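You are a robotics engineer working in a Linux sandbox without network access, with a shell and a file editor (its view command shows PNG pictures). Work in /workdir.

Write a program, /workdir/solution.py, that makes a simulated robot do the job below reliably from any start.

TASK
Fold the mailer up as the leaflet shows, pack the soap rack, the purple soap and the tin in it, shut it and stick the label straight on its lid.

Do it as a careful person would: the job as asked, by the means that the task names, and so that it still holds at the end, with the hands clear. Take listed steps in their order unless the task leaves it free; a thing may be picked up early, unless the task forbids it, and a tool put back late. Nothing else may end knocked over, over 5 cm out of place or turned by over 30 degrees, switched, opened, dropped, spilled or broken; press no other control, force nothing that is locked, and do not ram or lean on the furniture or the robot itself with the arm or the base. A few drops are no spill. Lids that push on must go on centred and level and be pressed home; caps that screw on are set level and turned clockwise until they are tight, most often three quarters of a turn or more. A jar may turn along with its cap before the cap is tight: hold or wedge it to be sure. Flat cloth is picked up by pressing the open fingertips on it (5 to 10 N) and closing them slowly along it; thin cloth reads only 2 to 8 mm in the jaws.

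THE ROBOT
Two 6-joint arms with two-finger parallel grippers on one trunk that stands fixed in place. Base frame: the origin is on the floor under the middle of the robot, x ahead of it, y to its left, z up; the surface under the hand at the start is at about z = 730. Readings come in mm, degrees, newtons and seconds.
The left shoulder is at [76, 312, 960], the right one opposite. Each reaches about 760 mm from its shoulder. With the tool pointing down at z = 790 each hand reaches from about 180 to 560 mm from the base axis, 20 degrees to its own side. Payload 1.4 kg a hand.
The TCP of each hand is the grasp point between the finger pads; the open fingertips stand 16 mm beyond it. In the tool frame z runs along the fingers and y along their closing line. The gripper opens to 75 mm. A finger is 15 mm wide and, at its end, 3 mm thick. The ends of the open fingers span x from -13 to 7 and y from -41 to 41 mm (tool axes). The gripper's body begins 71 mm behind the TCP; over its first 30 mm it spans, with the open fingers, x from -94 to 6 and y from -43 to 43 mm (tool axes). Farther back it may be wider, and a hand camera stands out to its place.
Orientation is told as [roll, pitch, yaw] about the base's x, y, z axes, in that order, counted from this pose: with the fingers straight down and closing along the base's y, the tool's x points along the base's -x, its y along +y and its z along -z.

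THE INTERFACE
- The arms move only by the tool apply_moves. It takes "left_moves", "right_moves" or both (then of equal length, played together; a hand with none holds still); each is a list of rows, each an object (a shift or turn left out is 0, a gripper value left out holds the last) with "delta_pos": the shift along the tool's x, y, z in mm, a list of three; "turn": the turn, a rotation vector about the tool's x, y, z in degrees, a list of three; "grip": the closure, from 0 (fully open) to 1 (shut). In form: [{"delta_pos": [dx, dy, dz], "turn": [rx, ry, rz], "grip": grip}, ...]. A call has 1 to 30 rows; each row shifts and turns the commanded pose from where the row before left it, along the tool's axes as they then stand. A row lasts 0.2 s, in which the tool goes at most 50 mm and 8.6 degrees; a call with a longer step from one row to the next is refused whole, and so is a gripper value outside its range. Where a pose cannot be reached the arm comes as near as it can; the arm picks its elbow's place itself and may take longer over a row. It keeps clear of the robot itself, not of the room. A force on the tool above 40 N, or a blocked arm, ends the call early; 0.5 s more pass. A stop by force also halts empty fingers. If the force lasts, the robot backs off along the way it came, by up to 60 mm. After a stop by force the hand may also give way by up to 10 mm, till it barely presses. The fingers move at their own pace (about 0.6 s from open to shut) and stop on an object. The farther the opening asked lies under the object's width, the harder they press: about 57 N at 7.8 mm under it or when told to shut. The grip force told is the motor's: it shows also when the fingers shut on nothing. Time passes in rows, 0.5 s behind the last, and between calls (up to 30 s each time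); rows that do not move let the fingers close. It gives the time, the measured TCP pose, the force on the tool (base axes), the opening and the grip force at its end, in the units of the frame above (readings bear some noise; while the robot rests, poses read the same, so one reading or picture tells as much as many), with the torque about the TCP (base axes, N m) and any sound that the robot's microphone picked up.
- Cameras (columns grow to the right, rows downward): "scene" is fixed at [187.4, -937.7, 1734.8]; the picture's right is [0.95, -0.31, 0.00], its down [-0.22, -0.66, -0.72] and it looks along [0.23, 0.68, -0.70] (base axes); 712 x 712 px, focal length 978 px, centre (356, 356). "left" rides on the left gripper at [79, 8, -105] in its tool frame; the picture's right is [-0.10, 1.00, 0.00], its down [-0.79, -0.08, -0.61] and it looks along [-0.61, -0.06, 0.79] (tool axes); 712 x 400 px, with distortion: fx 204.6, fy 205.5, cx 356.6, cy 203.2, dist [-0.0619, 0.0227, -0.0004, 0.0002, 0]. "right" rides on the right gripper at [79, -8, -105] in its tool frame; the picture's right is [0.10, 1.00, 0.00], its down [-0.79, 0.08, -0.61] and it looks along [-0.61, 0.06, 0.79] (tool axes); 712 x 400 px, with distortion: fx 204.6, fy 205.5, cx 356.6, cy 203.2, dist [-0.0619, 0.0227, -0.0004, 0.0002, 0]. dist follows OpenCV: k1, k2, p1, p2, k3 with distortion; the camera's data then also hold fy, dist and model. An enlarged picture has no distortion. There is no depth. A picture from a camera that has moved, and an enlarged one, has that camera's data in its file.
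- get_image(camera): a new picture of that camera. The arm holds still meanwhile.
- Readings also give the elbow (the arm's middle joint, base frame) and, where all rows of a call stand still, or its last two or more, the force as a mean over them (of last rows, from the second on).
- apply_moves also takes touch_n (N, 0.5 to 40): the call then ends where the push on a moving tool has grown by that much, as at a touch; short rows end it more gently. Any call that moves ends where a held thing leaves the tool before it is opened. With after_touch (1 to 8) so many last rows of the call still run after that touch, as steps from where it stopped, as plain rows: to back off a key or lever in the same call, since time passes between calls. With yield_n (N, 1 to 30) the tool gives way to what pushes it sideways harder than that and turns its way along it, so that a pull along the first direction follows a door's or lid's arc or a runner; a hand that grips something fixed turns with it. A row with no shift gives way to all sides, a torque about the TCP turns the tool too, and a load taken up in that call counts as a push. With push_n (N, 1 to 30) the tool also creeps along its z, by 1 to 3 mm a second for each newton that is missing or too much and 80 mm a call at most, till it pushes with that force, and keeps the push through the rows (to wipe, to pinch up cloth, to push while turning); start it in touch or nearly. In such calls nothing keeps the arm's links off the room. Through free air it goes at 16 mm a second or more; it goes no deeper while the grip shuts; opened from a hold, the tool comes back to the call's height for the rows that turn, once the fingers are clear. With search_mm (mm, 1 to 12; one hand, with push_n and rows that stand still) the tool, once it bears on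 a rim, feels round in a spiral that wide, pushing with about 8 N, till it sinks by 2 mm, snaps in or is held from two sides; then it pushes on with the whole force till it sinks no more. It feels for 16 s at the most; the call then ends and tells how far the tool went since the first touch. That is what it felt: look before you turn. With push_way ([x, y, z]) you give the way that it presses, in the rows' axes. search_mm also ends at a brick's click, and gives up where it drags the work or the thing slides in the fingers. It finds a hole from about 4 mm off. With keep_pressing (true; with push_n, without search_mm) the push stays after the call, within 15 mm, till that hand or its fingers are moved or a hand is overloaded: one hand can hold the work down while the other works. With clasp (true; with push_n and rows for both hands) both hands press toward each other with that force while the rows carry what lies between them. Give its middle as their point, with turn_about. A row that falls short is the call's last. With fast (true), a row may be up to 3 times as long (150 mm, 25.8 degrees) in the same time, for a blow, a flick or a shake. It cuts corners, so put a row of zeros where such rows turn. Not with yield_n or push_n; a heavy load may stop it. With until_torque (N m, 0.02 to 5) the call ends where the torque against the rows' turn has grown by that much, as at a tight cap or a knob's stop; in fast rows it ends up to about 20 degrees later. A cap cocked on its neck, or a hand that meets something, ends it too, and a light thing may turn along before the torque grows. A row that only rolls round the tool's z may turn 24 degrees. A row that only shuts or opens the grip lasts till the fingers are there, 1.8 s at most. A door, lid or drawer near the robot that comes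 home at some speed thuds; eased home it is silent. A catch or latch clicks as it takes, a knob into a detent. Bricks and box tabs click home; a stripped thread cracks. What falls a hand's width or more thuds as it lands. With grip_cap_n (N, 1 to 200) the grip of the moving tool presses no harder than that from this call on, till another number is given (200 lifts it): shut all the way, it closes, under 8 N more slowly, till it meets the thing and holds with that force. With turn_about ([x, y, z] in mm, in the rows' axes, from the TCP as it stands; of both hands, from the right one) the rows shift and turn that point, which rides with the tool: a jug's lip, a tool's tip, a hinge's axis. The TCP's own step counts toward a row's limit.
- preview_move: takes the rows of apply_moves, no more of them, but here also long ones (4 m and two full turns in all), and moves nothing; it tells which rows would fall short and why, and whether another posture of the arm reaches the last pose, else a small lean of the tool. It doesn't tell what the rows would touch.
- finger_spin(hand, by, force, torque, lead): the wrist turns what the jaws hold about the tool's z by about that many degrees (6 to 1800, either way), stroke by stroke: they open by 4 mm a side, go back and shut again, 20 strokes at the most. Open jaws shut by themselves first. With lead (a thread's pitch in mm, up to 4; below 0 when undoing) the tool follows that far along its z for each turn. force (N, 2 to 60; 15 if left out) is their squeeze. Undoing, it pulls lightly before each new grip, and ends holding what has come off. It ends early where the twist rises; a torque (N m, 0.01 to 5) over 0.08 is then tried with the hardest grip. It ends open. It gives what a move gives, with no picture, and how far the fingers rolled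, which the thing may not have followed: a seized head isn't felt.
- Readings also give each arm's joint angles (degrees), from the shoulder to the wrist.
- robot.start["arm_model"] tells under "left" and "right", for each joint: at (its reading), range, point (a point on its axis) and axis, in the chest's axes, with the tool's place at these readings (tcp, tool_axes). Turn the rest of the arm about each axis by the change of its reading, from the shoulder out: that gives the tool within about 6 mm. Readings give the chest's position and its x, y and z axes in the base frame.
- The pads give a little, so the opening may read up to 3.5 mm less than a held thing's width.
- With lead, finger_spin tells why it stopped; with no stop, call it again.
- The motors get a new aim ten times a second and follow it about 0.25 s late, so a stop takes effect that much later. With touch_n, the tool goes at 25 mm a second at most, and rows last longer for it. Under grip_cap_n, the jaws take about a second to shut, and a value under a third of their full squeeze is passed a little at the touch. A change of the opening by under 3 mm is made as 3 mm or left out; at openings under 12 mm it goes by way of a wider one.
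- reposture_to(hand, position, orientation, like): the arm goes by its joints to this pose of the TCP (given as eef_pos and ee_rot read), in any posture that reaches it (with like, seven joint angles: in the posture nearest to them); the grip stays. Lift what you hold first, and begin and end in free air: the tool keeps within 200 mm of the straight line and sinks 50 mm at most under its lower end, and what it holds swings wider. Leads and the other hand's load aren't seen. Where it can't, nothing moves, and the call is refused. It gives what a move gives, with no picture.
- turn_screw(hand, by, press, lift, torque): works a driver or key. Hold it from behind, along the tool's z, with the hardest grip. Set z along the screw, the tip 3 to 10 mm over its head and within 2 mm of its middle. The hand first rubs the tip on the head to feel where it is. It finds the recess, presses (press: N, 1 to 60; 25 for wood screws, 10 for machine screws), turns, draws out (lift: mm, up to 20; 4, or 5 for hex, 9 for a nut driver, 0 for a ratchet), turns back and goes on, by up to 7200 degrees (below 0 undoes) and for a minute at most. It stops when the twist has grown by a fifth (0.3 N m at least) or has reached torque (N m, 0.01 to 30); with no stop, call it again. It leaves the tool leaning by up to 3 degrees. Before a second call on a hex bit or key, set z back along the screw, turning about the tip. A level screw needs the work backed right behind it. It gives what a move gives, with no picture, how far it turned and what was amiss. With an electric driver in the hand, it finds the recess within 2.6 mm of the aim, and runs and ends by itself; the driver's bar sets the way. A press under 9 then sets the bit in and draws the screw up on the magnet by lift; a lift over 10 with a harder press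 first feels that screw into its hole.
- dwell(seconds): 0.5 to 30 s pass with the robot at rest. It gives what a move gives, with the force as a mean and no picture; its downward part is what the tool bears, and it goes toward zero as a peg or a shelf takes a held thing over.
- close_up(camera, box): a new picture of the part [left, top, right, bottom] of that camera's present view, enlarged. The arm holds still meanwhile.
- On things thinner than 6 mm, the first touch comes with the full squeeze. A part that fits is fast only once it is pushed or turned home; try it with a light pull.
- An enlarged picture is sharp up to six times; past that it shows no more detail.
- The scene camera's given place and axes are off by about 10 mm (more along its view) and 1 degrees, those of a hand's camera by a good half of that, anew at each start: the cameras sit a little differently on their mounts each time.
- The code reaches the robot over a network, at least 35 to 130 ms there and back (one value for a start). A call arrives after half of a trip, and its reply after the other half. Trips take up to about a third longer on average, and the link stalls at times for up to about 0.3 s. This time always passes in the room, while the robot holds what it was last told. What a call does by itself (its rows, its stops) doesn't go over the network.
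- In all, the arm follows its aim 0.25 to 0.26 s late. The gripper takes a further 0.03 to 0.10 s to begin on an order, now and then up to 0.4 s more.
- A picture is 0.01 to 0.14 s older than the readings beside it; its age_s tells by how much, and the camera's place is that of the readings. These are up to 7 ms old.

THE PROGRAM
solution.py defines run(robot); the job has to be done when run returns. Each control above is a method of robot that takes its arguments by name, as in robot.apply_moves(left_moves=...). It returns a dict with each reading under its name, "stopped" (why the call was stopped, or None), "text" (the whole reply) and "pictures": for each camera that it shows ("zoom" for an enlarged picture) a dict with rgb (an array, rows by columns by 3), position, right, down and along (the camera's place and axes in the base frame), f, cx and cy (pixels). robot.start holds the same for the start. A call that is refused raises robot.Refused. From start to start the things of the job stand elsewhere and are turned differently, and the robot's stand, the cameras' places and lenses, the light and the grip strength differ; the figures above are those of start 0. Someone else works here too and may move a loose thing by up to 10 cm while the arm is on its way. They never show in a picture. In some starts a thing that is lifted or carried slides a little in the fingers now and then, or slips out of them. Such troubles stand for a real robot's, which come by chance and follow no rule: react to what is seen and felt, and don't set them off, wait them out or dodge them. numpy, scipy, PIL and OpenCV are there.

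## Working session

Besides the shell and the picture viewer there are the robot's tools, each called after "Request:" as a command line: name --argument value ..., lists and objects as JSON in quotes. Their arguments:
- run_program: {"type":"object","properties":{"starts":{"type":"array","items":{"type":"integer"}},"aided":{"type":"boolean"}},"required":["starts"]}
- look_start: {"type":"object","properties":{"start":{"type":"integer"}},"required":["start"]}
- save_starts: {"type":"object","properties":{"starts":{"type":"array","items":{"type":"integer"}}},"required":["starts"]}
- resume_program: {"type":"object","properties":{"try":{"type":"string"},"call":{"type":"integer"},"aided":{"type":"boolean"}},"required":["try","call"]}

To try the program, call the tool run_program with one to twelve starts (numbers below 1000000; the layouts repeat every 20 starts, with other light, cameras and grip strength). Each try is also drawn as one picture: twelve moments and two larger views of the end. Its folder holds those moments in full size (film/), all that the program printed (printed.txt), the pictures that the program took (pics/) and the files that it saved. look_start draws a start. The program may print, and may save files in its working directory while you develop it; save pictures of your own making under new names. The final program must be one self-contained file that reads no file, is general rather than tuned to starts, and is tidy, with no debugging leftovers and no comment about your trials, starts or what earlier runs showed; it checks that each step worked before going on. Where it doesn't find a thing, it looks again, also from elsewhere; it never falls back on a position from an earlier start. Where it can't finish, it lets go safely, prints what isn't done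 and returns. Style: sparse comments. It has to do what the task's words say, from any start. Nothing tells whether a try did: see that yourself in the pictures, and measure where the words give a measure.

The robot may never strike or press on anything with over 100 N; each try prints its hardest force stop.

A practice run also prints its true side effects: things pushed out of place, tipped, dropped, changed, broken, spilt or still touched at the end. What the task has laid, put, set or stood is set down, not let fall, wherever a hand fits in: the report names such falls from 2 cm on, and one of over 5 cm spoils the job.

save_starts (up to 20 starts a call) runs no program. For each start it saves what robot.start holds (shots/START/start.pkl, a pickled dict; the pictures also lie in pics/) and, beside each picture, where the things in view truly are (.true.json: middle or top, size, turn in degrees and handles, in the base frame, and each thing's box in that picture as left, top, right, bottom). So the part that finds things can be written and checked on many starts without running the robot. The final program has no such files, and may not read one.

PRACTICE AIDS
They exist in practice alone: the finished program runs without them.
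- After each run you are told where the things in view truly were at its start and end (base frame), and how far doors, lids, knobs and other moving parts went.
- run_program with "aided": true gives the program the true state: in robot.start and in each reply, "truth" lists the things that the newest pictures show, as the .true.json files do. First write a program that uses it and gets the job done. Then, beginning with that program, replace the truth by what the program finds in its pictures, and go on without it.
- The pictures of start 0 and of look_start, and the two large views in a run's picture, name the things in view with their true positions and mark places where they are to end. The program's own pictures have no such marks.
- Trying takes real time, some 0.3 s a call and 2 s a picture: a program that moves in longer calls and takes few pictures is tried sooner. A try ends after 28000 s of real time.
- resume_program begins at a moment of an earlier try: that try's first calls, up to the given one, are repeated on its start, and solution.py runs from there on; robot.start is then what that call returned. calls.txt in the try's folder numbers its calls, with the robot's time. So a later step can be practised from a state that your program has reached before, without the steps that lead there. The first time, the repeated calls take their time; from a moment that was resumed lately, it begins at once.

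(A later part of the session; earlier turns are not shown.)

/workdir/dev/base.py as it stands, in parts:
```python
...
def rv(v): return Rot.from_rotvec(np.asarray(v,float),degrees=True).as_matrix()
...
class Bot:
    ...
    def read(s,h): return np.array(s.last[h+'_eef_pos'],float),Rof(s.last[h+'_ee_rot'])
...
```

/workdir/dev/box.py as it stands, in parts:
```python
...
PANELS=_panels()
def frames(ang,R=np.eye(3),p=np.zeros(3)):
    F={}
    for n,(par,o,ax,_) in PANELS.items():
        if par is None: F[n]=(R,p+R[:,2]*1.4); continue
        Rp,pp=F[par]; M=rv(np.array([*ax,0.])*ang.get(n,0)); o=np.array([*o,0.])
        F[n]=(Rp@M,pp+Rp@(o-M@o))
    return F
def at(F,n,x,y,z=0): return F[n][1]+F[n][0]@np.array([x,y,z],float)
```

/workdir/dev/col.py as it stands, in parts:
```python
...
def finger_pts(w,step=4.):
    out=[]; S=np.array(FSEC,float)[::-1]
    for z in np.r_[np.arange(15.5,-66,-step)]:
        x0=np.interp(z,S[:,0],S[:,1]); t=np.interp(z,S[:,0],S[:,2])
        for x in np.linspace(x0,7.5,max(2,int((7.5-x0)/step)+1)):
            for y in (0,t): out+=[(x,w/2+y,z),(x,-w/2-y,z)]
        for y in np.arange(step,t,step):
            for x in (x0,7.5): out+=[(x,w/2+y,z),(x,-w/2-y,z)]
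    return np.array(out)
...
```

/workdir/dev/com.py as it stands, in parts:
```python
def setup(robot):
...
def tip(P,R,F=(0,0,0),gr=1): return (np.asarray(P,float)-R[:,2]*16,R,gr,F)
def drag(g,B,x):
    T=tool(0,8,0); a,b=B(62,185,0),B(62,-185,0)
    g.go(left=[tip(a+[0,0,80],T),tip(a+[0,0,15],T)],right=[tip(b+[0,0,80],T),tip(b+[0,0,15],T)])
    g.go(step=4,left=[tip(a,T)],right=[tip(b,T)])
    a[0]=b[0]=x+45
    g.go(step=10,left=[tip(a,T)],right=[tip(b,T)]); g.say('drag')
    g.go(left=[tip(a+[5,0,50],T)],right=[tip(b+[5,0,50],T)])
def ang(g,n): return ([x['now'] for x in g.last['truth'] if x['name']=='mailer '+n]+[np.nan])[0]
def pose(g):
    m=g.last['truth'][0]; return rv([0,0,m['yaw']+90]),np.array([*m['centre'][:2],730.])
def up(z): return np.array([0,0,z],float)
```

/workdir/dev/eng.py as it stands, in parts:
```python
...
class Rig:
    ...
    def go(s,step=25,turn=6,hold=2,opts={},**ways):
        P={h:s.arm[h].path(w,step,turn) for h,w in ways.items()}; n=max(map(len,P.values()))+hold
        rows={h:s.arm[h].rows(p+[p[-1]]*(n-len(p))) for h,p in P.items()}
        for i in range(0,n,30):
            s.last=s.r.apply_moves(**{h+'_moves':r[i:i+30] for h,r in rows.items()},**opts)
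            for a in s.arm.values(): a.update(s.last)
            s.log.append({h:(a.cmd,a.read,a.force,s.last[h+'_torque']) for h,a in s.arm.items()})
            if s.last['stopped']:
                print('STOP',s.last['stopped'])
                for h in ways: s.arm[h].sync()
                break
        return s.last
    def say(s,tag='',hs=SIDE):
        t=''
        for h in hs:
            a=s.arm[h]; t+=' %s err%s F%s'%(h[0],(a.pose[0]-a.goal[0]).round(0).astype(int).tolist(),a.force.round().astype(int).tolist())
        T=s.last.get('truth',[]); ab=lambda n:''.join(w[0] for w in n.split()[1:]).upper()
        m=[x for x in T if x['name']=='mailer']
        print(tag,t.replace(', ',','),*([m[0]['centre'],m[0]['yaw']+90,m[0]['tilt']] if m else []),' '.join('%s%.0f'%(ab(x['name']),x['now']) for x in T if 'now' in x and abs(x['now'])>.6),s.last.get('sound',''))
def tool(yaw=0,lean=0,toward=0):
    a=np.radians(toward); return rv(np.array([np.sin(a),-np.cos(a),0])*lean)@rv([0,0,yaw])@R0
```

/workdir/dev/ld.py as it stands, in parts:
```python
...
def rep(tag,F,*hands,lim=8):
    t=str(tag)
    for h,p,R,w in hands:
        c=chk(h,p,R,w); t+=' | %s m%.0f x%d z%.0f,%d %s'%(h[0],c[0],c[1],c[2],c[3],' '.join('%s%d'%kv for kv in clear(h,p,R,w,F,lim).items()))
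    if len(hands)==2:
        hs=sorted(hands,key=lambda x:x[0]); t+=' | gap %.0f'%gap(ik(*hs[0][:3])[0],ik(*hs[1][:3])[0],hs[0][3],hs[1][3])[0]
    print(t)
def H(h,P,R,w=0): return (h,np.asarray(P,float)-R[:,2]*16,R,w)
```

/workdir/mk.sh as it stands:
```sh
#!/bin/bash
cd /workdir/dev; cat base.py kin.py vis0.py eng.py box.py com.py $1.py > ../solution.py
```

```bash
cd /workdir && cat >> dev/box.py <<'E'
FSEC=np.array([(15.5,-4,2.2),(5,-14.5,4.5),(-12,-31,8),(-22,-41,12),(-31,-50,15.5),(-44,-70,21.5),(-51,-95,25),(-66,-95,27)])[::-1]
FINGER=np.array([(x,s*np.interp(z,FSEC[:,0],FSEC[:,2]),z-16) for z in np.arange(15.5,-66,-1.5) for s in (-1,1)
    for x in np.linspace(np.interp(z,FSEC[:,0],FSEC[:,1]),7.5,6)])
def against(F,n,x,y,R,side=-1,also=()):
    """Fingertip point at which the closed fingers just touch face `side` of panel n, tip over (x, y)."""
    Rn=F[n][0]; Q=FINGER@R.T@Rn+[x,y,0]; ins=np.zeros(len(Q),bool)
    for k in (n,*also):
        poly=np.array(PANELS[k][3],'f4'); ins|=[cv2.pointPolygonTest(poly,(float(a),float(b)),False)>=0 for a,b in Q[:,:2]]
    return at(F,n,x,y,side*(1.4+max(0,(-side*Q[ins,2]).max(initial=0))))
E
sed -i 's/^FSEC=\[/FSEC0=[/; s/np.array(FSEC,float)/np.array(FSEC0,float)/' dev/col.py
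cat > dev/e14.py <<'E'
def run(robot):
    g,L,Rr,B=setup(robot)
    drag(g,B,370)
    Ry,O=pose(g); TR=Ry@tool(90); TL=Ry@tool(0,52,-80)
    W=B(157,-104,0)
    g.go(left=[tip(B(160,160,70),TL)],right=[(W+up(80),tool(45),0),(W+up(40),TR,0)])
    g.go(step=4,right=[(W+up(15),TR,0,(0,0,-2))])
    g.go(hold=7,opts=dict(grip_cap_n=8),right=[(W+up(15),TR,1,(0,0,-2))]); print(Rr.width)
    piv=B(-40,225,0)
    def lifted(a,gr=1): M=rv(Ry@[-.48*a,-.877*a,0]); return (piv+M@(W+up(15)-piv),M@TR,gr)
    g.go(step=8,right=[lifted(a) for a in (4,8,12,16,19)],left=[tip(B(150,150,15),TL)]); g.say('lift')
    g.go(step=8,left=[tip(B(150,100,8),TL)]); g.say('prop')
    g.go(step=8,right=[lifted(13)]); g.go(hold=4,right=[lifted(13,0)]); g.say('open')
    robot.get_image(camera='scene')
    TP=Ry@tool(85,40,5); P=B(-15,0,3)
    g.go(right=[(lifted(13)[0]+up(40),TR,0),tip(P+up(70),TP)])
    P=B(-15,0,3)
    g.go(step=6,right=[tip(P,TP),tip(P,TP,(0,0,-18))]); g.say('pin')
    robot.get_image(camera='scene')
    Ry,O=pose(g)
    def A(th):
        F=frames({'BW':th},Ry,O); x,y=(np.interp(th,(20,45,70,90,105),v) for v in ((155,155,150,125,105),(100,100,90,70,60)))
        return tip(against(F,'BW',x,y,TL,also=('L','LLW','LBE')),TL)
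    def arc(a,b): g.go(step=8,left=[A(x) for x in np.linspace(a,b,int(abs(a-b)/6)+2)])
    a=22
    for b,c in ((35,22),(55,22),(75,30),(100,50),(125,70),(140,80)):
        arc(a,b); g.say(b); arc(b,c); a=c; g.say('  ',[])
    robot.get_image(camera='scene')
    pickle.dump(g.log,open('log.pkl','wb'))
E
./mk.sh e14
```

```text
(no output)
```

Request:
run_program --starts '[1]' --aided true

```text
start 1: the program ran to its end; ended at 96 s after 28 calls; force stops 0; side effects: sp box is still touched; picture: runs/018_start1/film.png
truly, at the start (base frame, mm): mailer middle [452.0, -55.0, 731.0], turned -89.0 degrees; soap rack middle [564.0, 272.0, 750.0], turned -83.0 degrees; mailer inside top [456.0, -55.0, 733.0], turned -89.0 degrees; purple soap middle [397.0, 243.0, 750.0], turned -76.0 degrees; tin middle [480.0, 258.0, 750.0], turned -90.0 degrees; label middle [453.0, -390.0, 806.0], turned -90.0 degrees; mailer right front ear middle [375.0, -157.0, 731.0], turned to -0.0 degrees (shut 90.0, open 0.0); mailer front wall middle [372.0, -57.0, 731.0], turned to -0.0 degrees (shut 90.0, open 0.0); mailer right outer wall middle [454.0, -173.0, 731.0], turned to -0.0 degrees (shut 90.0, open 0.0); mailer right wall top middle [455.0, -211.0, 731.0], turned to -0.0 degrees (shut 90.0, open 0.0); mailer left front ear middle [371.0, 43.0, 731.0], turned to -0.0 degrees (shut 90.0, open 0.0); mailer right inner wall middle [456.0, -248.0, 731.0], turned to -0.0 degrees (shut 90.0, open 0.0); mailer right back ear middle [532.0, -154.0, 731.0], turned to 0.0 degrees (shut 90.0, open 0.0); mailer back wall middle [532.0, -54.0, 731.0], turned to -0.0 degrees (shut 90.0, open 0.0); mailer left outer wall middle [449.0, 63.0, 731.0], turned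 to -0.0 degrees (shut 90.0, open 0.0); mailer left wall top middle [449.0, 100.0, 731.0], turned to 0.0 degrees (shut 90.0, open 0.0)
truly, at the end (base frame, mm): mailer middle [364.0, -72.0, 731.0], turned -95.0 degrees; soap rack middle [564.0, 272.0, 750.0], turned -83.0 degrees; mailer inside top [368.0, -73.0, 733.0], turned -95.0 degrees; purple soap middle [397.0, 244.0, 750.0], turned -76.0 degrees; tin middle [480.0, 258.0, 750.0], turned -90.0 degrees; label middle [453.0, -390.0, 806.0], turned -90.0 degrees; mailer front wall middle [285.0, -65.0, 732.0], turned to 0.9 degrees (shut 90.0, open 0.0); mailer left back ear middle [452.0, 19.0, 732.0], turned to 0.0 degrees (shut 90.0, open 0.0); mailer right front ear middle [277.0, -164.0, 732.0], turned to 1.4 degrees (shut 90.0, open 0.0); mailer back wall middle [444.0, -80.0, 731.0], turned to -0.0 degrees (shut 90.0, open 0.0); mailer right outer wall middle [353.0, -190.0, 732.0], turned to 0.5 degrees (shut 90.0, open 0.0); mailer left front ear middle [296.0, 34.0, 732.0], turned to 0.8 degrees (shut 90.0, open 0.0); mailer left outer wall middle [376.0, 45.0, 732.0], turned to 0.2 degrees (shut 90.0, open 0.0); mailer left lid wing middle [530.0, 9.0, 731.0], turned to 0.0 degrees (shut 90.0, open 0.0); mailer right back ear middle [433.0, -179.0, 732.0], turned to 0.2 degrees (shut 90.0, open 0.0); mailer left wall top middle [379.0, 83.0, 732.0], turned to -0.2 degrees (shut 90.0, open 0.0)
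truly, parts that move: mailer right front ear turns from 90 (shut) to 0 (open) degrees: -0 at the start, -0 to 1.4 on the way, 1.4 at the end; mailer front wall turns from 90 (shut) to 0 (open) degrees: -0 at the start, -0 to 0.9 on the way, 0.9 at the end; mailer right outer wall turns from 90 (shut) to 0 (open) degrees: -0 at the start, -0 to 0.8 on the way, 0.5 at the end; mailer right wall top turns from 90 (shut) to 0 (open) degrees: -0 at the start, -0 to 1 on the way, 1 at the end; mailer left front ear turns from 90 (shut) to 0 (open) degrees: -0 at the start, -0 to 0.8 on the way, 0.8 at the end; mailer right inner wall turns from 90 (shut) to 0 (open) degrees: -0 at the start, -0 to -0 on the way, 0 at the end; mailer right back ear turns from 90 (shut) to 0 (open) degrees: 0 at the start, 0 to 0.2 on the way, 0.2 at the end; mailer back wall turns from 90 (shut) to 0 (open) degrees: -0 at the start, -0 to 0.7 on the way, -0 at the end
drag  l err[4,2,0] F[7,-2,-3] r err[3,-1,1] F[6,0,-2] [370.0, -54.0, 732.0] -1.0 0  
57.1
lift  l err[1,1,0] F[2,1,3] r err[2,-2,0] F[8,2,-2] [363.0, -50.0, 777.0] -2.0 18 RLW1 BW1 
prop  l err[1,-1,2] F[-8,2,4] r err[2,-2,0] F[8,3,-2] [363.0, -50.0, 777.0] -2.0 18 RLW1 BW1 LOW1 
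STOP stopped in row 7 (right hand): the held thing left the tool; the commanded pose is now the measured one
open  l err[2,0,1] F[0,0,0] r err[2,1,1] F[9,3,-1] [362.0, -71.0, 736.0] -4.0 2 LLW3 RLW1 L-1 LOW-1 
pin  l err[2,0,1] F[0,0,0] r err[-5,-4,-1] F[-2,-1,24] [364.0, -72.0, 731.0] -5.0 0 FW1 RFE1 LFE1 
35  l err[-1,2,9] F[11,-1,-3] r err[-5,-4,-1] F[-2,0,23] [364.0, -72.0, 731.0] -5.0 0 FW1 RFE1 LFE1 
    [364.0, -72.0, 731.0] -5.0 0 FW1 RFE1 LFE1 
55  l err[-1,2,9] F[9,-1,-2] r err[-5,-4,-1] F[-1,-1,23] [364.0, -72.0, 731.0] -5.0 0 FW1 RFE1 LFE1 
    [364.0, -72.0, 731.0] -5.0 0 FW1 RFE1 LFE1 
75  l err[0,3,8] F[8,-1,-3] r err[-5,-4,-1] F[-1,-1,23] [364.0, -72.0, 731.0] -5.0 0 FW1 RFE1 LFE1 RWT1 
    [364.0, -72.0, 731.0] -5.0 0 FW1 RFE1 LFE1 
100  l err[-1,3,8] F[6,-2,-3] r err[-5,-5,-1] F[-1,-1,23] [364.0, -72.0, 731.0] -5.0 0 FW1 RFE1 LFE1 
    [364.0, -72.0, 731.0] -5.0 0 FW1 RFE1 LFE1 
125  l err[-1,3,7] F[6,-1,-4] r err[-5,-5,-1] F[-1,0,22] [364.0, -72.0, 731.0] -5.0 0 FW1 RFE1 LFE1 
    [364.0, -72.0, 731.0] -5.0 0 FW1 RFE1 LFE1 RWT1 
140  l err[-2,4,6] F[1,0,1] r err[-5,-5,-1] F[-1,0,22] [364.0, -72.0, 731.0] -5.0 0 FW1 LFE1 RFE1 
    [364.0, -72.0, 731.0] -5.0 0 FW1 RFE1 LFE1
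```

```bash
cd /workdir
sed -i 's/for h in ways: s.arm\[h\].sync()/for a in s.arm.values(): a.sync()/' dev/eng.py
cat > dev/t.py <<'E'
exec(open('/workdir/dev/ld.py').read())
O=np.array([370,-55,730.]); S=[]
ax=np.array([.48,.877,0]); piv=O+[-40,225,0]; M=rv(-ax*15)
F=frames({},M,piv+M@(O-piv)); print(at(F,'L',165,131)-O,at(F,'L',160,100)-O)
a=('right',at(F,'L',157,-104,13),M@tool(90),60); 
for TL in (rv([0,-12,0])@tool(0,60,-90),rv([0,-12,0])@tool(0,65,-90)):
    b=('left',O+[150,108,55],TL,75); rep('lift',F,a,b)
TR=tool(85,40,5)
for w in (25,30):
  for th in (15,30,45,60,70):
    F=frames({'BW':th,'L':0,'LLW':w},p=O); a=H('right',O+[-15,0,3],TR); b=('left',at(F,'LLW',160,108),F['LLW'][0]@tool(0,90,-90),3); rep(th,F,a,b)
E
python3 dev/t.py; head -12 runs/018_start1/calls.txt
```

```text
[158.  134.9  59.6] [152.6 104.   62.3]
lift | r m38 x427 z77,161 RLW-3 | l m32 x409 z12,75  | gap 96
lift | r m38 x427 z77,161 RLW-3 | l m27 x411 z12,65  | gap 97
15 | r m46 x176 z1,67 base-1 | l m28 x412 z31,51 LLW-25 | gap 148
30 | r m46 x176 z1,67 base-1 | l m31 x395 z57,52 LLW-25 | gap 138
45 | r m46 x176 z1,67 base-1 | l m34 x369 z78,48 LLW-25 | gap 127
60 | r m46 x176 z1,67 base-1 | l m31 x316 z95,40 LLW-25 | gap 101
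70 | r m46 x176 z1,67 base-1 | l m16 x283 z102,33 LLW-25 | gap 85
15 | r m46 x176 z1,67 base-1 | l m33 x408 z36,63 LLW-25 | gap 141
30 | r m46 x176 z1,67 base-1 | l m36 x388 z61,63 LLW-25 | gap 130
45 | r m46 x176 z1,67 base-1 | l m40 x358 z82,57 LLW-25 | gap 121
60 | r m46 x176 z1,67 base-1 | l m32 x303 z98,46 LLW-25 | gap 94
70 | r m46 x176 z1,67 base-1 | l m16 x269 z104,37 LLW-25 | gap 77
1 5.5 s apply_moves
2 7.2 s apply_moves
3 10.4 s apply_moves
4 12.0 s apply_moves
5 16.2 s apply_moves
6 18.6 s apply_moves
7 22.1 s apply_moves
8 26.2 s apply_moves
9 28.5 s apply_moves
10 31.4 s apply_moves
11 33.0 s apply_moves
12 33.0 s get_image
```

```bash
cd /workdir && cat > dev/e15.py <<'E'
def run(robot):
    g,L,Rr,B=setup(robot)
    Ry,O=pose(g); TR=Ry@tool(90); TL=Ry@rv([0,-12,0])@tool(0,62,-90)
    W=B(157,-104,0); G=B(152,108,55)
    g.go(step=8,right=[(W+up(30),TR,0)],left=[(G+[0,75,30],TL,0)])
    g.go(step=4,right=[(W+up(15),TR,0,(0,0,-2))])
    g.go(hold=7,opts=dict(grip_cap_n=8),right=[(W+up(15),TR,1,(0,0,-2))]); print(Rr.width)
    piv=B(-40,225,0)
    def lifted(a,gr=1): M=rv(Ry@[-.48*a,-.877*a,0]); return (piv+M@(W+up(15)-piv),M@TR,gr)
    g.go(step=8,right=[lifted(a) for a in (4,8,12,15)],left=[(G+[0,70,0],TL,0)]); g.say('lift')
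    g.go(step=10,left=[(G,TL,0)]); g.say('in')
    g.go(hold=4,left=[(G,TL,1)]); g.say('pinch'); print(L.width)
    g.go(hold=3,right=[lifted(15,0)]); g.say('open')
    robot.get_image(camera='scene')
    TP=Ry@tool(85,40,5); P=B(-15,0,3)
    g.go(right=[(lifted(15)[0]+up(30),TR,0),tip(P+up(70),TP)])
    P=B(-15,0,3)
    g.go(step=6,right=[tip(P,TP),tip(P,TP,(0,0,-15))]); g.say('pin')
    Ry,O=pose(g); p,R=L.pose; b0=ang(g,'back wall'); H=B(45.5,0,1.4)
    def A(th,gr=1): M=rv(Ry@[0,b0-th,0]); return (H+M@(p-H),M@R,gr)
    a=b0
    for b in (30,45,60,45):
        g.go(step=8,turn=3,left=[A(x) for x in np.linspace(a,b,5)]); a=b; g.say(b)
    robot.get_image(camera='scene')
    g.go(step=8,turn=3,left=[A(x) for x in (40,35,30)]); g.go(hold=3,left=[A(30,0)]); g.say('rel')
    p1,R1,_=A(30); g.go(left=[(p1+[0,70,0],R1,0)]); g.say('out')
    TL=Ry@tool(0,52,-80); Ry,O=pose(g)
    def A(th,out=0):
        F=frames({'BW':th},Ry,O); x,y=(np.interp(th,(20,45,70,90,105),v) for v in ((155,155,150,125,105),(100,100,90,70,60)))
        return tip(against(F,'BW',x,y,TL,also=('L','LLW','LBE'))+[0,out,0],TL)
    def arc(a,b): g.go(step=8,left=[A(x) for x in np.linspace(a,b,int(abs(a-b)/6)+2)])
    a=17; g.go(left=[A(a,70)]); g.go(step=8,left=[A(a)]); g.say('under')
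    for b,c in ((80,35),(100,50),(125,70),(140,80)):
        arc(a,b); g.say(b); arc(b,c); a=c; g.say('  ',[])
    robot.get_image(camera='scene')
    pickle.dump(g.log,open('log.pkl','wb'))
E
./mk.sh e15
```

```text
(no output)
```

Request:
resume_program --try "018_start1" --call 5 --aided true

```text
start 1: the program ran to its end; ended at 105 s after 31 calls; force stops 0; side effects: sp box is still touched; picture: runs/019_start1/film.png
truly, at the start (base frame, mm): mailer middle [452.0, -55.0, 731.0], turned -89.0 degrees; soap rack middle [564.0, 272.0, 750.0], turned -83.0 degrees; mailer inside top [456.0, -55.0, 733.0], turned -89.0 degrees; purple soap middle [397.0, 243.0, 750.0], turned -76.0 degrees; tin middle [480.0, 258.0, 750.0], turned -90.0 degrees; label middle [453.0, -390.0, 806.0], turned -90.0 degrees; mailer right front ear middle [375.0, -157.0, 731.0], turned to -0.0 degrees (shut 90.0, open 0.0); mailer front wall middle [372.0, -57.0, 731.0], turned to -0.0 degrees (shut 90.0, open 0.0); mailer right outer wall middle [454.0, -173.0, 731.0], turned to -0.0 degrees (shut 90.0, open 0.0); mailer right wall top middle [455.0, -211.0, 731.0], turned to -0.0 degrees (shut 90.0, open 0.0); mailer left front ear middle [371.0, 43.0, 731.0], turned to -0.0 degrees (shut 90.0, open 0.0); mailer right inner wall middle [456.0, -248.0, 731.0], turned to -0.0 degrees (shut 90.0, open 0.0); mailer right back ear middle [532.0, -154.0, 731.0], turned to 0.0 degrees (shut 90.0, open 0.0); mailer back wall middle [532.0, -54.0, 731.0], turned to -0.0 degrees (shut 90.0, open 0.0); mailer left outer wall middle [449.0, 63.0, 731.0], turned to -0.0 degrees (shut 90.0, open 0.0); mailer left wall top middle [449.0, 100.0, 731.0], turned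 to 0.0 degrees (shut 90.0, open 0.0)
truly, at the end (base frame, mm): mailer middle [376.0, -51.0, 731.0], turned -89.0 degrees; soap rack middle [564.0, 272.0, 750.0], turned -84.0 degrees; mailer inside top [380.0, -51.0, 733.0], turned -89.0 degrees; purple soap middle [396.0, 244.0, 750.0], turned -77.0 degrees; tin middle [480.0, 258.0, 750.0], turned -91.0 degrees; label middle [453.0, -390.0, 806.0], turned -90.0 degrees; mailer front wall middle [297.0, -52.0, 732.0], turned to 1.2 degrees (shut 90.0, open 0.0); mailer left lid wing middle [521.0, 46.0, 782.0], turned to 27.0 degrees (shut 90.0, open 0.0); mailer left back ear middle [451.0, 50.0, 743.0], turned to 0.0 degrees (shut 90.0, open 0.0); mailer back wall middle [454.0, -50.0, 744.0], turned to 21.0 degrees (shut 90.0, open 0.0); mailer right front ear middle [299.0, -151.0, 733.0], turned to 1.3 degrees (shut 90.0, open 0.0); mailer left front ear middle [297.0, 48.0, 733.0], turned to 1.2 degrees (shut 90.0, open 0.0); mailer right outer wall middle [378.0, -169.0, 732.0], turned to 0.5 degrees (shut 90.0, open 0.0); mailer left outer wall middle [375.0, 67.0, 732.0], turned to 0.4 degrees (shut 90.0, open 0.0); mailer lid middle [527.0, -49.0, 772.0], turned to 0.1 degrees (shut 90.0, open 0.0); mailer right back ear middle [454.0, -149.0, 743.0], turned to -0.0 degrees (shut 90.0, open 0.0)
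truly, parts that move: mailer right front ear turns from 90 (shut) to 0 (open) degrees: -0 at the start, -0 to 1.9 on the way, 1.3 at the end; mailer front wall turns from 90 (shut) to 0 (open) degrees: -0 at the start, -0 to 3.9 on the way, 1.2 at the end; mailer right outer wall turns from 90 (shut) to 0 (open) degrees: -0 at the start, -0 to 2.8 on the way, 0.5 at the end; mailer right wall top turns from 90 (shut) to 0 (open) degrees: -0 at the start, -0 to 1.2 on the way, 1.2 at the end; mailer left front ear turns from 90 (shut) to 0 (open) degrees: -0 at the start, -0 to 1.2 on the way, 1.2 at the end; mailer right inner wall turns from 90 (shut) to 0 (open) degrees: -0 at the start, -0 to -0 on the way, 0 at the end; mailer right back ear turns from 90 (shut) to 0 (open) degrees: 0 at the start, 0 to 0 on the way, -0 at the end; mailer back wall turns from 90 (shut) to 0 (open) degrees: -0 at the start, -0 to 60 on the way, 21 at the end
58.9
lift  l err[2,1,0] F[1,2,2] r err[2,-3,1] F[9,3,0] [366.0, -50.0, 767.0] -2.0 14 RLW1 BW1 
in  l err[-1,0,-1] F[-10,1,3] r err[2,-3,1] F[10,3,-1] [366.0, -50.0, 767.0] -2.0 14 RLW1 BW1 LOW1 
STOP stopped in row 1 (right hand): the held thing left the tool; the commanded pose is now the measured one
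pinch  l err[0,0,0] F[-1,0,0] r err[0,0,0] F[0,-1,2] [373.0, -52.0, 745.0] 1.0 6 LLW22 RLW1 L5 BW4 LWT-1 ROW3 
2.0
open  l err[0,0,0] F[0,0,0] r err[0,0,0] F[9,4,-1] [373.0, -52.0, 745.0] 1.0 6 LLW21 RLW1 L5 BW4 ROW3 LWT-1 
pin  l err[3,2,-5] F[-1,-1,-2] r err[-2,1,2] F[-2,0,20] [377.0, -51.0, 735.0] 0.0 4 LLW29 FW4 L-4 BW12 RFE1 LFE1 ROW1 LOW1 
30  l err[3,0,-8] F[9,-3,-5] r err[-2,1,1] F[1,-1,18] [376.0, -51.0, 731.0] 1.0 0 LLW30 FW1 BW28 L2 RFE1 LFE1 
45  l err[4,0,-5] F[7,-2,-6] r err[-2,1,1] F[0,-1,18] [376.0, -51.0, 731.0] 1.0 0 LLW30 FW1 BW44 L2 RFE1 LFE1 
60  l err[4,0,-2] F[7,-3,-4] r err[-2,1,1] F[-1,0,19] [376.0, -51.0, 731.0] 1.0 0 LLW29 FW1 BW60 L1 RFE1 LFE1 
45  l err[3,2,-5] F[-5,0,1] r err[-2,1,1] F[-1,1,18] [376.0, -51.0, 731.0] 1.0 0 LLW30 FW1 BW46 L-1 RFE1 LFE1 
rel  l err[1,1,-6] F[0,1,0] r err[-2,1,1] F[-1,0,18] [376.0, -51.0, 731.0] 1.0 0 LLW14 FW1 BW25 L-1 RFE1 LFE1 
out  l err[3,1,1] F[-2,-2,-3] r err[-2,1,1] F[0,0,18] [376.0, -51.0, 731.0] 1.0 0 FW1 LLW14 BW25 RFE1 LFE1 RWT1 
under  l err[18,15,14] F[-8,7,8] r err[-2,1,1] F[-1,0,19] [376.0, -51.0, 731.0] 1.0 0 FW1 LLW14 BW25 RFE1 LFE1 L-1 
80  l err[11,9,-3] F[9,3,-3] r err[-2,1,1] F[-1,0,18] [376.0, -51.0, 731.0] 1.0 0 LLW46 FW1 BW49 L4 RFE1 LFE1 
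    [376.0, -51.0, 731.0] 1.0 0 LLW22 FW1 BW25 RFE1 L1 LFE1 
100  l err[2,2,-2] F[6,-1,-3] r err[-2,1,1] F[0,-1,18] [376.0, -51.0, 731.0] 1.0 0 FW1 LLW33 BW23 RFE1 LFE1 
    [376.0, -51.0, 731.0] 1.0 0 LLW28 FW1 BW21 RFE1 LFE1 
125  l err[0,1,-1] F[6,-2,-3] r err[-2,1,1] F[-1,0,19] [376.0, -51.0, 731.0] 1.0 0 FW1 BW21 RFE1 LFE1 LLW27 
    [376.0, -51.0, 731.0] 1.0 0 FW1 LLW27 BW21 RFE1 LFE1 
140  l err[0,1,-2] F[2,1,2] r err[-2,0,1] F[0,-1,18] [376.0, -51.0, 731.0] 1.0 0 FW1 LFE1 BW21 RFE1 LLW27 
    [376.0, -51.0, 731.0] 1.0 0 FW1 LLW27 BW21 RFE1 LFE1
```

```bash
cd /workdir
cat > dev/t.py <<'E'
exec(open('/workdir/dev/ld.py').read())
O=np.array([376,-51,730.]); S=[]
TR=tool(85,40,5); a=H('right',O+[-15,0,3],TR)
for th,l in ((75,-5),(90,-15),(95,-20)):
    F=frames({'BW':th,'L':l,'LLW':30},p=O); b=('left',at(F,'LLW',160,108),F['LLW'][0]@tool(0,90,-90),3); rep(th,F,a,b)
for ln,tw in ((60,-100),(70,-100)):
  for th in (40,60,90,110,135):
    F=frames({'BW':th,'LLW':12},p=O); TL=rv([0,90-min(th,90),0])@tool(0,ln,tw)
    P=against(F,'BW',103,50,TL,also=('L','LBE')); b=H('left',P,TL); rep((ln,th,(P-O).round().tolist()),F,a,b)
E
python3 dev/t.py; sed -n 12,22p runs/019_start1/calls.txt
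```

```text
75 | r m48 x182 z1,67 base-1 | l m17 x269 z106,39 LLW-25 | gap 75
90 | r m48 x182 z1,67 base-1 | l m7 x240 z109,34 LLW-25 | gap 58
95 | r m48 x182 z1,67 base-1 | l m5 x234 z109,34 LLW-25 | gap 53
(60, 40, [95.0, 50.0, 32.0]) | r m48 x182 z1,67 base-1 | l m-80 x393 z-55,-37 BW0 L2 LBE4 LLW4 | gap 55
(60, 60, [82.0, 50.0, 47.0]) | r m48 x182 z1,67 base-1 | l m-16 x409 z-15,30 BW0 L2 LBE4 LLW4 | gap 93
(60, 90, [54.0, 50.0, 59.0]) | r m48 x182 z1,67 base-1 | l m29 x350 z47,80 BW0 L2 LBE4 LLW4 | gap 80
(60, 110, [34.0, 50.0, 58.0]) | r m48 x182 z1,67 base-1 | l m29 x329 z46,80 BW0 L5 LBE7 | gap 62
(60, 135, [10.0, 50.0, 47.0]) | r m48 x182 z1,67 base-1 L-38 TF-13 LLW-17 | l m30 x305 z35,68 BW0 L5 | gap 38
(70, 40, [95.0, 50.0, 32.0]) | r m48 x182 z1,67 base-1 | l m-64 x398 z-65,-60 BW0 L3 LBE4 LLW5 | gap 69
(70, 60, [82.0, 50.0, 47.0]) | r m48 x182 z1,67 base-1 | l m2 x415 z-29,8 BW0 L3 LBE4 LLW5 | gap 105
(70, 90, [54.0, 50.0, 59.0]) | r m48 x182 z1,67 base-1 | l m19 x352 z30,61 BW0 L3 LBE4 LLW5 | gap 80
(70, 110, [34.0, 50.0, 58.0]) | r m48 x182 z1,67 base-1 | l m20 x331 z30,61 BW0 L5 LBE5 | gap 62
(70, 135, [10.0, 50.0, 47.0]) | r m48 x182 z1,67 base-1 L-38 TF-13 LLW-17 | l m20 x307 z18,50 BW0 L5 LBE6 | gap 39
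12 30.4 s apply_moves
13 32.2 s apply_moves
14 33.5 s apply_moves
15 33.6 s get_image
16 37.2 s apply_moves
17 41.5 s apply_moves
18 44.3 s apply_moves
19 47.2 s apply_moves
20 50.0 s apply_moves
21 52.8 s apply_moves
22 52.8 s get_image
```

```bash
cd /workdir && cat > dev/t.py <<'E'
exec(open('/workdir/dev/ld.py').read())
O=np.array([376,-51,730.]); S=[]
TR=tool(85,40,5); a=H('right',O+[-15,0,3],TR)
for th,w,be in ((15,30,0),(45,25,5),(60,20,15),(75,12,25),(90,5,35),(110,0,45),(130,0,50),(130,0,60),(140,0,60)):
    F=frames({'BW':th,'LLW':w},p=O); b=('left',at(F,'LLW',162,112),F['LLW'][0]@rv([0,0,-be])@tool(0,90,-90),6); rep((th,be),F,a,b)
E
python3 dev/t.py
```

```text
(15, 0) | r m48 x182 z1,67 base-1 | l m33 x416 z37,66 LLW-25 | gap 145
(45, 5) | r m48 x182 z1,67 base-1 | l m32 x390 z82,60 LLW-25 | gap 135
(60, 15) | r m48 x182 z1,67 base-1 | l m31 x380 z95,69 LLW-25 | gap 114
(75, 25) | r m48 x182 z1,67 base-1 | l m32 x368 z101,81 LLW-25 | gap 95
(90, 35) | r m48 x182 z1,67 base-1 | l m40 x334 z103,102 LLW-25 | gap 70
(110, 45) | r m48 x182 z1,67 base-1 | l m40 x249 z94,122 LLW-23 | gap -4
(130, 50) | r m48 x182 z1,67 base-1 L-39 TF-16 LLW1 | l m20 x159 z74,110 LLW-26 | gap -34
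(130, 60) | r m48 x182 z1,67 base-1 L-39 TF-16 LLW1 | l m25 x158 z74,128 TF-6 LLW-25 | gap -36
(140, 60) | r m48 x182 z1,67 base-1 L-43 TF-28 LLW-17 | l m18 x124 z61,107 TF-6 LLW-25 | gap -39
```

```bash
cd /workdir && cat > dev/t.py <<'E'
exec(open('/workdir/dev/ld.py').read())
O=np.array([376,-51,730.]); S=[]
for TR,P in ((tool(85,48,25),[-18,-15,3]),(tool(45,52,40),[-18,-15,3]),(tool(120,45,30),[-18,-15,3]),(tool(-45,52,45),[-18,-15,3])):
  a=H('right',O+P,TR)
  for th,l,w,be in ((130,0,0,25),(130,-15,0,25),(130,-15,15,30)):
    F=frames({'BW':th,'L':l,'LLW':w},p=O); b=('left',at(F,'LLW',162,112),F['LLW'][0]@rv([0,0,-be])@tool(0,90,-90),6); rep((th,l,be),F,a,b)
E
python3 dev/t.py
```

```text
(130, 0, 25) | r m29 x155 z-1,53 base-29 L-23 TF-9 | l m16 x177 z77,60 LLW-24 | gap 56
(130, -15, 25) | r m29 x155 z-1,53 base-29 | l m25 x217 z83,61 LLW-24 | gap 60
(130, -15, 30) | r m29 x155 z-1,53 base-29 | l m16 x169 z79,52 LLW-25 | gap 55
(130, 0, 25) | r m24 x178 z-3,5 base-28 L-43 TF-21 RLW-3 | l m16 x177 z77,60 LLW-24 | gap 91
(130, -15, 25) | r m24 x178 z-3,5 base-28 L-41 TF-10 RLW0 | l m25 x217 z83,61 LLW-24 | gap 91
(130, -15, 30) | r m24 x178 z-3,5 base-28 L-41 TF-10 RLW0 | l m16 x169 z79,52 LLW-25 | gap 90
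(130, 0, 25) | r m27 x148 z2,55 base-1 L5 TF-8 RLW2 | l m16 x177 z77,60 LLW-24 | gap 72
(130, -15, 25) | r m27 x148 z2,55 base-1 | l m25 x217 z83,61 LLW-24 | gap 82
(130, -15, 30) | r m27 x148 z2,55 base-1 | l m16 x169 z79,52 LLW-25 | gap 70
(130, 0, 25) | r m20 x197 z2,44 base-1 BW1 L-16 RBE-3 RLW-16 | l m16 x177 z77,60 LLW-24 | gap 130
(130, -15, 25) | r m20 x197 z2,44 base-1 BW1 L0 RBE-3 RLW-20 | l m25 x217 z83,61 LLW-24 | gap 133
(130, -15, 30) | r m20 x197 z2,44 base-1 BW1 L0 RBE-3 RLW-20 | l m16 x169 z79,52 LLW-25 | gap 130
```

```bash
cd /workdir && cat > dev/e16.py <<'E'
def run(robot):
    g,L,Rr,B=setup(robot); L.grip=1
    TP=tool(105,44,20); P=B(-15,-15,3)
    g.go(right=[tip(P+up(50),TP)])
    g.go(step=6,right=[tip(P,TP),tip(P,TP,(0,0,-18))]); g.say('pin')
    Ry,O=pose(g)
    def A(th,gr=.92,top=999):
        w,be=np.interp(th,(15,45,90),(30,25,0)),np.interp(th,(15,90),(0,25))
        F=frames({'BW':th,'L':-np.clip(th-100,0,20) if top>500 else 0,'LLW':w},Ry,O); return (at(F,'LLW',162,110),F['LLW'][0]@rv([0,0,-be])@tool(0,90,-90),gr)
    def arc(a,b,gr=.92,**k): g.go(step=10,turn=4,left=[A(x,gr,**k) for x in np.linspace(a,b,int(abs(a-b)/6)+2)])
    a=15
    for b in (90,115,130,142):
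        arc(a,b); g.say(b); a=b-36; arc(b,a,top=0); g.say('  back',['left'])
        g.go(hold=4,left=[A(a,.3,0)]); g.say('  open',[])
        if b in(115,142):
            g.last=robot.dwell(seconds=20); g.say('  wait',[])
    robot.get_image(camera='scene')
    pickle.dump(g.log,open('log.pkl','wb'))
E
./mk.sh e16
```

```text
(no output)
```

Request:
resume_program --try "019_start1" --call 16 --aided true

```text
start 1: the program ran to its end; ended at 136 s after 19 calls; force stops 0; side effects: sp box is still touched; sp box left dust is still touched; sp box flap is still touched; picture: runs/020_start1/film.png
truly, at the start (base frame, mm): mailer middle [452.0, -55.0, 731.0], turned -89.0 degrees; soap rack middle [564.0, 272.0, 750.0], turned -83.0 degrees; mailer inside top [456.0, -55.0, 733.0], turned -89.0 degrees; purple soap middle [397.0, 243.0, 750.0], turned -76.0 degrees; tin middle [480.0, 258.0, 750.0], turned -90.0 degrees; label middle [453.0, -390.0, 806.0], turned -90.0 degrees; mailer right front ear middle [375.0, -157.0, 731.0], turned to -0.0 degrees (shut 90.0, open 0.0); mailer front wall middle [372.0, -57.0, 731.0], turned to -0.0 degrees (shut 90.0, open 0.0); mailer right outer wall middle [454.0, -173.0, 731.0], turned to -0.0 degrees (shut 90.0, open 0.0); mailer right wall top middle [455.0, -211.0, 731.0], turned to -0.0 degrees (shut 90.0, open 0.0); mailer left front ear middle [371.0, 43.0, 731.0], turned to -0.0 degrees (shut 90.0, open 0.0); mailer right inner wall middle [456.0, -248.0, 731.0], turned to -0.0 degrees (shut 90.0, open 0.0); mailer right back ear middle [532.0, -154.0, 731.0], turned to 0.0 degrees (shut 90.0, open 0.0); mailer back wall middle [532.0, -54.0, 731.0], turned to -0.0 degrees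 (shut 90.0, open 0.0); mailer left outer wall middle [449.0, 63.0, 731.0], turned to -0.0 degrees (shut 90.0, open 0.0); mailer left wall top middle [449.0, 100.0, 731.0], turned to 0.0 degrees (shut 90.0, open 0.0)
truly, at the end (base frame, mm): mailer middle [381.0, -52.0, 731.0], turned -91.0 degrees; soap rack middle [564.0, 272.0, 750.0], turned -84.0 degrees; mailer inside top [385.0, -52.0, 733.0], turned -91.0 degrees; purple soap middle [396.0, 244.0, 750.0], turned -77.0 degrees; tin middle [480.0, 258.0, 750.0], turned -91.0 degrees; label middle [453.0, -390.0, 806.0], turned -90.0 degrees; mailer left lid wing middle [343.0, 42.0, 804.0], turned to 32.3 degrees (shut 90.0, open 0.0); mailer front wall middle [302.0, -51.0, 732.0], turned to 0.9 degrees (shut 90.0, open 0.0); mailer left front ear middle [304.0, 49.0, 732.0], turned to 1.2 degrees (shut 90.0, open 0.0); mailer back wall middle [404.0, -52.0, 757.0], turned to 132.2 degrees (shut 90.0, open 0.0); mailer lid middle [350.0, -51.0, 815.0], turned to 1.3 degrees (shut 90.0, open 0.0); mailer left outer wall middle [383.0, 66.0, 732.0], turned to 0.3 degrees (shut 90.0, open 0.0); mailer left wall top middle [383.0, 104.0, 732.0], turned to 1.0 degrees (shut 90.0, open 0.0); mailer left back ear middle [406.0, 48.0, 756.0], turned to -0.6 degrees (shut 90.0, open 0.0); mailer right front ear middle [302.0, -151.0, 732.0], turned to 1.3 degrees (shut 90.0, open 0.0); mailer right back ear middle [404.0, -152.0, 756.0], turned to -0.0 degrees (shut 90.0, open 0.0)
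truly, parts that move: mailer right front ear turns from 90 (shut) to 0 (open) degrees: -0 at the start, -0 to 1.9 on the way, 1.3 at the end; mailer front wall turns from 90 (shut) to 0 (open) degrees: -0 at the start, -0 to 2.8 on the way, 0.9 at the end; mailer right outer wall turns from 90 (shut) to 0 (open) degrees: -0 at the start, -0 to 2.8 on the way, 0.4 at the end; mailer right wall top turns from 90 (shut) to 0 (open) degrees: -0 at the start, -0 to -0 on the way, -0 at the end; mailer left front ear turns from 90 (shut) to 0 (open) degrees: -0 at the start, -0 to 1.2 on the way, 1.2 at the end; mailer right inner wall turns from 90 (shut) to 0 (open) degrees: -0 at the start, -0 to -0 on the way, 0 at the end; mailer right back ear turns from 90 (shut) to 0 (open) degrees: 0 at the start, 0 to 0 on the way, -0 at the end; mailer back wall turns from 90 (shut) to 0 (open) degrees: -0 at the start, -0 to 133.7 on the way, 132.2 at the end
pin  l err[3,2,-5] F[0,0,-2] r err[-2,1,0] F[0,0,21] [377.0, -50.0, 734.0] 0.0 3 LLW29 FW3 RFE1 ROW1 L-4 BW14 LFE1 
90  l err[8,8,0] F[7,2,-1] r err[-2,1,-2] F[0,0,20] [378.0, -51.0, 731.0] -1.0 0 LLW10 FW1 BW79 RFE1 L7 LFE1 
  back  l err[2,1,-1] F[-7,2,2] [378.0, -51.0, 731.0] -1.0 0 LLW18 FW1 BW53 RFE1 L3 LFE1 
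  open  [378.0, -51.0, 731.0] -1.0 0 LLW14 FW1 RFE1 BW43 L2 LFE1 
115  l err[12,5,6] F[6,3,-1] r err[-2,0,-2] F[0,1,19] [378.0, -52.0, 731.0] -1.0 0 LLW10 FW1 BW97 RFE1 L5 LWT1 
  back  l err[4,2,-1] F[-6,0,1] [378.0, -52.0, 731.0] -1.0 0 LLW13 FW1 BW75 RFE1 L3 LFE1 
  open  [378.0, -52.0, 731.0] -1.0 0 LLW14 FW1 BW65 RFE1 L2 LFE1 
  wait  [378.0, -52.0, 731.0] -1.0 0 LLW14 FW1 BW64 RFE1 L2 LFE1 
130  l err[11,2,8] F[2,4,6] r err[-2,0,-2] F[0,0,20] [378.0, -52.0, 731.0] -1.0 0 LLW9 FW1 BW111 L3 RFE1 LWT1 
  back  l err[4,1,-1] F[-6,1,1] [378.0, -52.0, 731.0] -1.0 0 LLW8 FW1 BW90 RFE1 L3 LWT1 
  open  [378.0, -52.0, 731.0] -1.0 0 LLW13 FW1 BW79 RFE1 L2 LWT1 
STOP stopped in row 11 (left hand): the held thing left the tool; the commanded pose is now the measured one
142  l err[0,0,0] F[2,-1,0] r err[0,0,0] F[0,0,4] [378.0, -52.0, 732.0] -1.0 0 LLW8 FW1 BW113 L2 RFE1 LWT1 
UNREACH left [336.  60. 807.] [ 29.  42. 162. -93.  51. -65.] -4.8
  back  l err[-52,2,-35] F[6,2,24] [380.0, -52.0, 732.0] -1.0 0 LLW12 BW134 FW1 LFE1 LWT1 RFE1 
  open  [381.0, -52.0, 731.0] -1.0 0 LLW31 FW1 LFE1 BW132 L1 LWT1 RFE1 
  wait  [381.0, -52.0, 731.0] -1.0 0 LLW32 FW1 LFE1 BW132 L1 LWT1 RFE1
```

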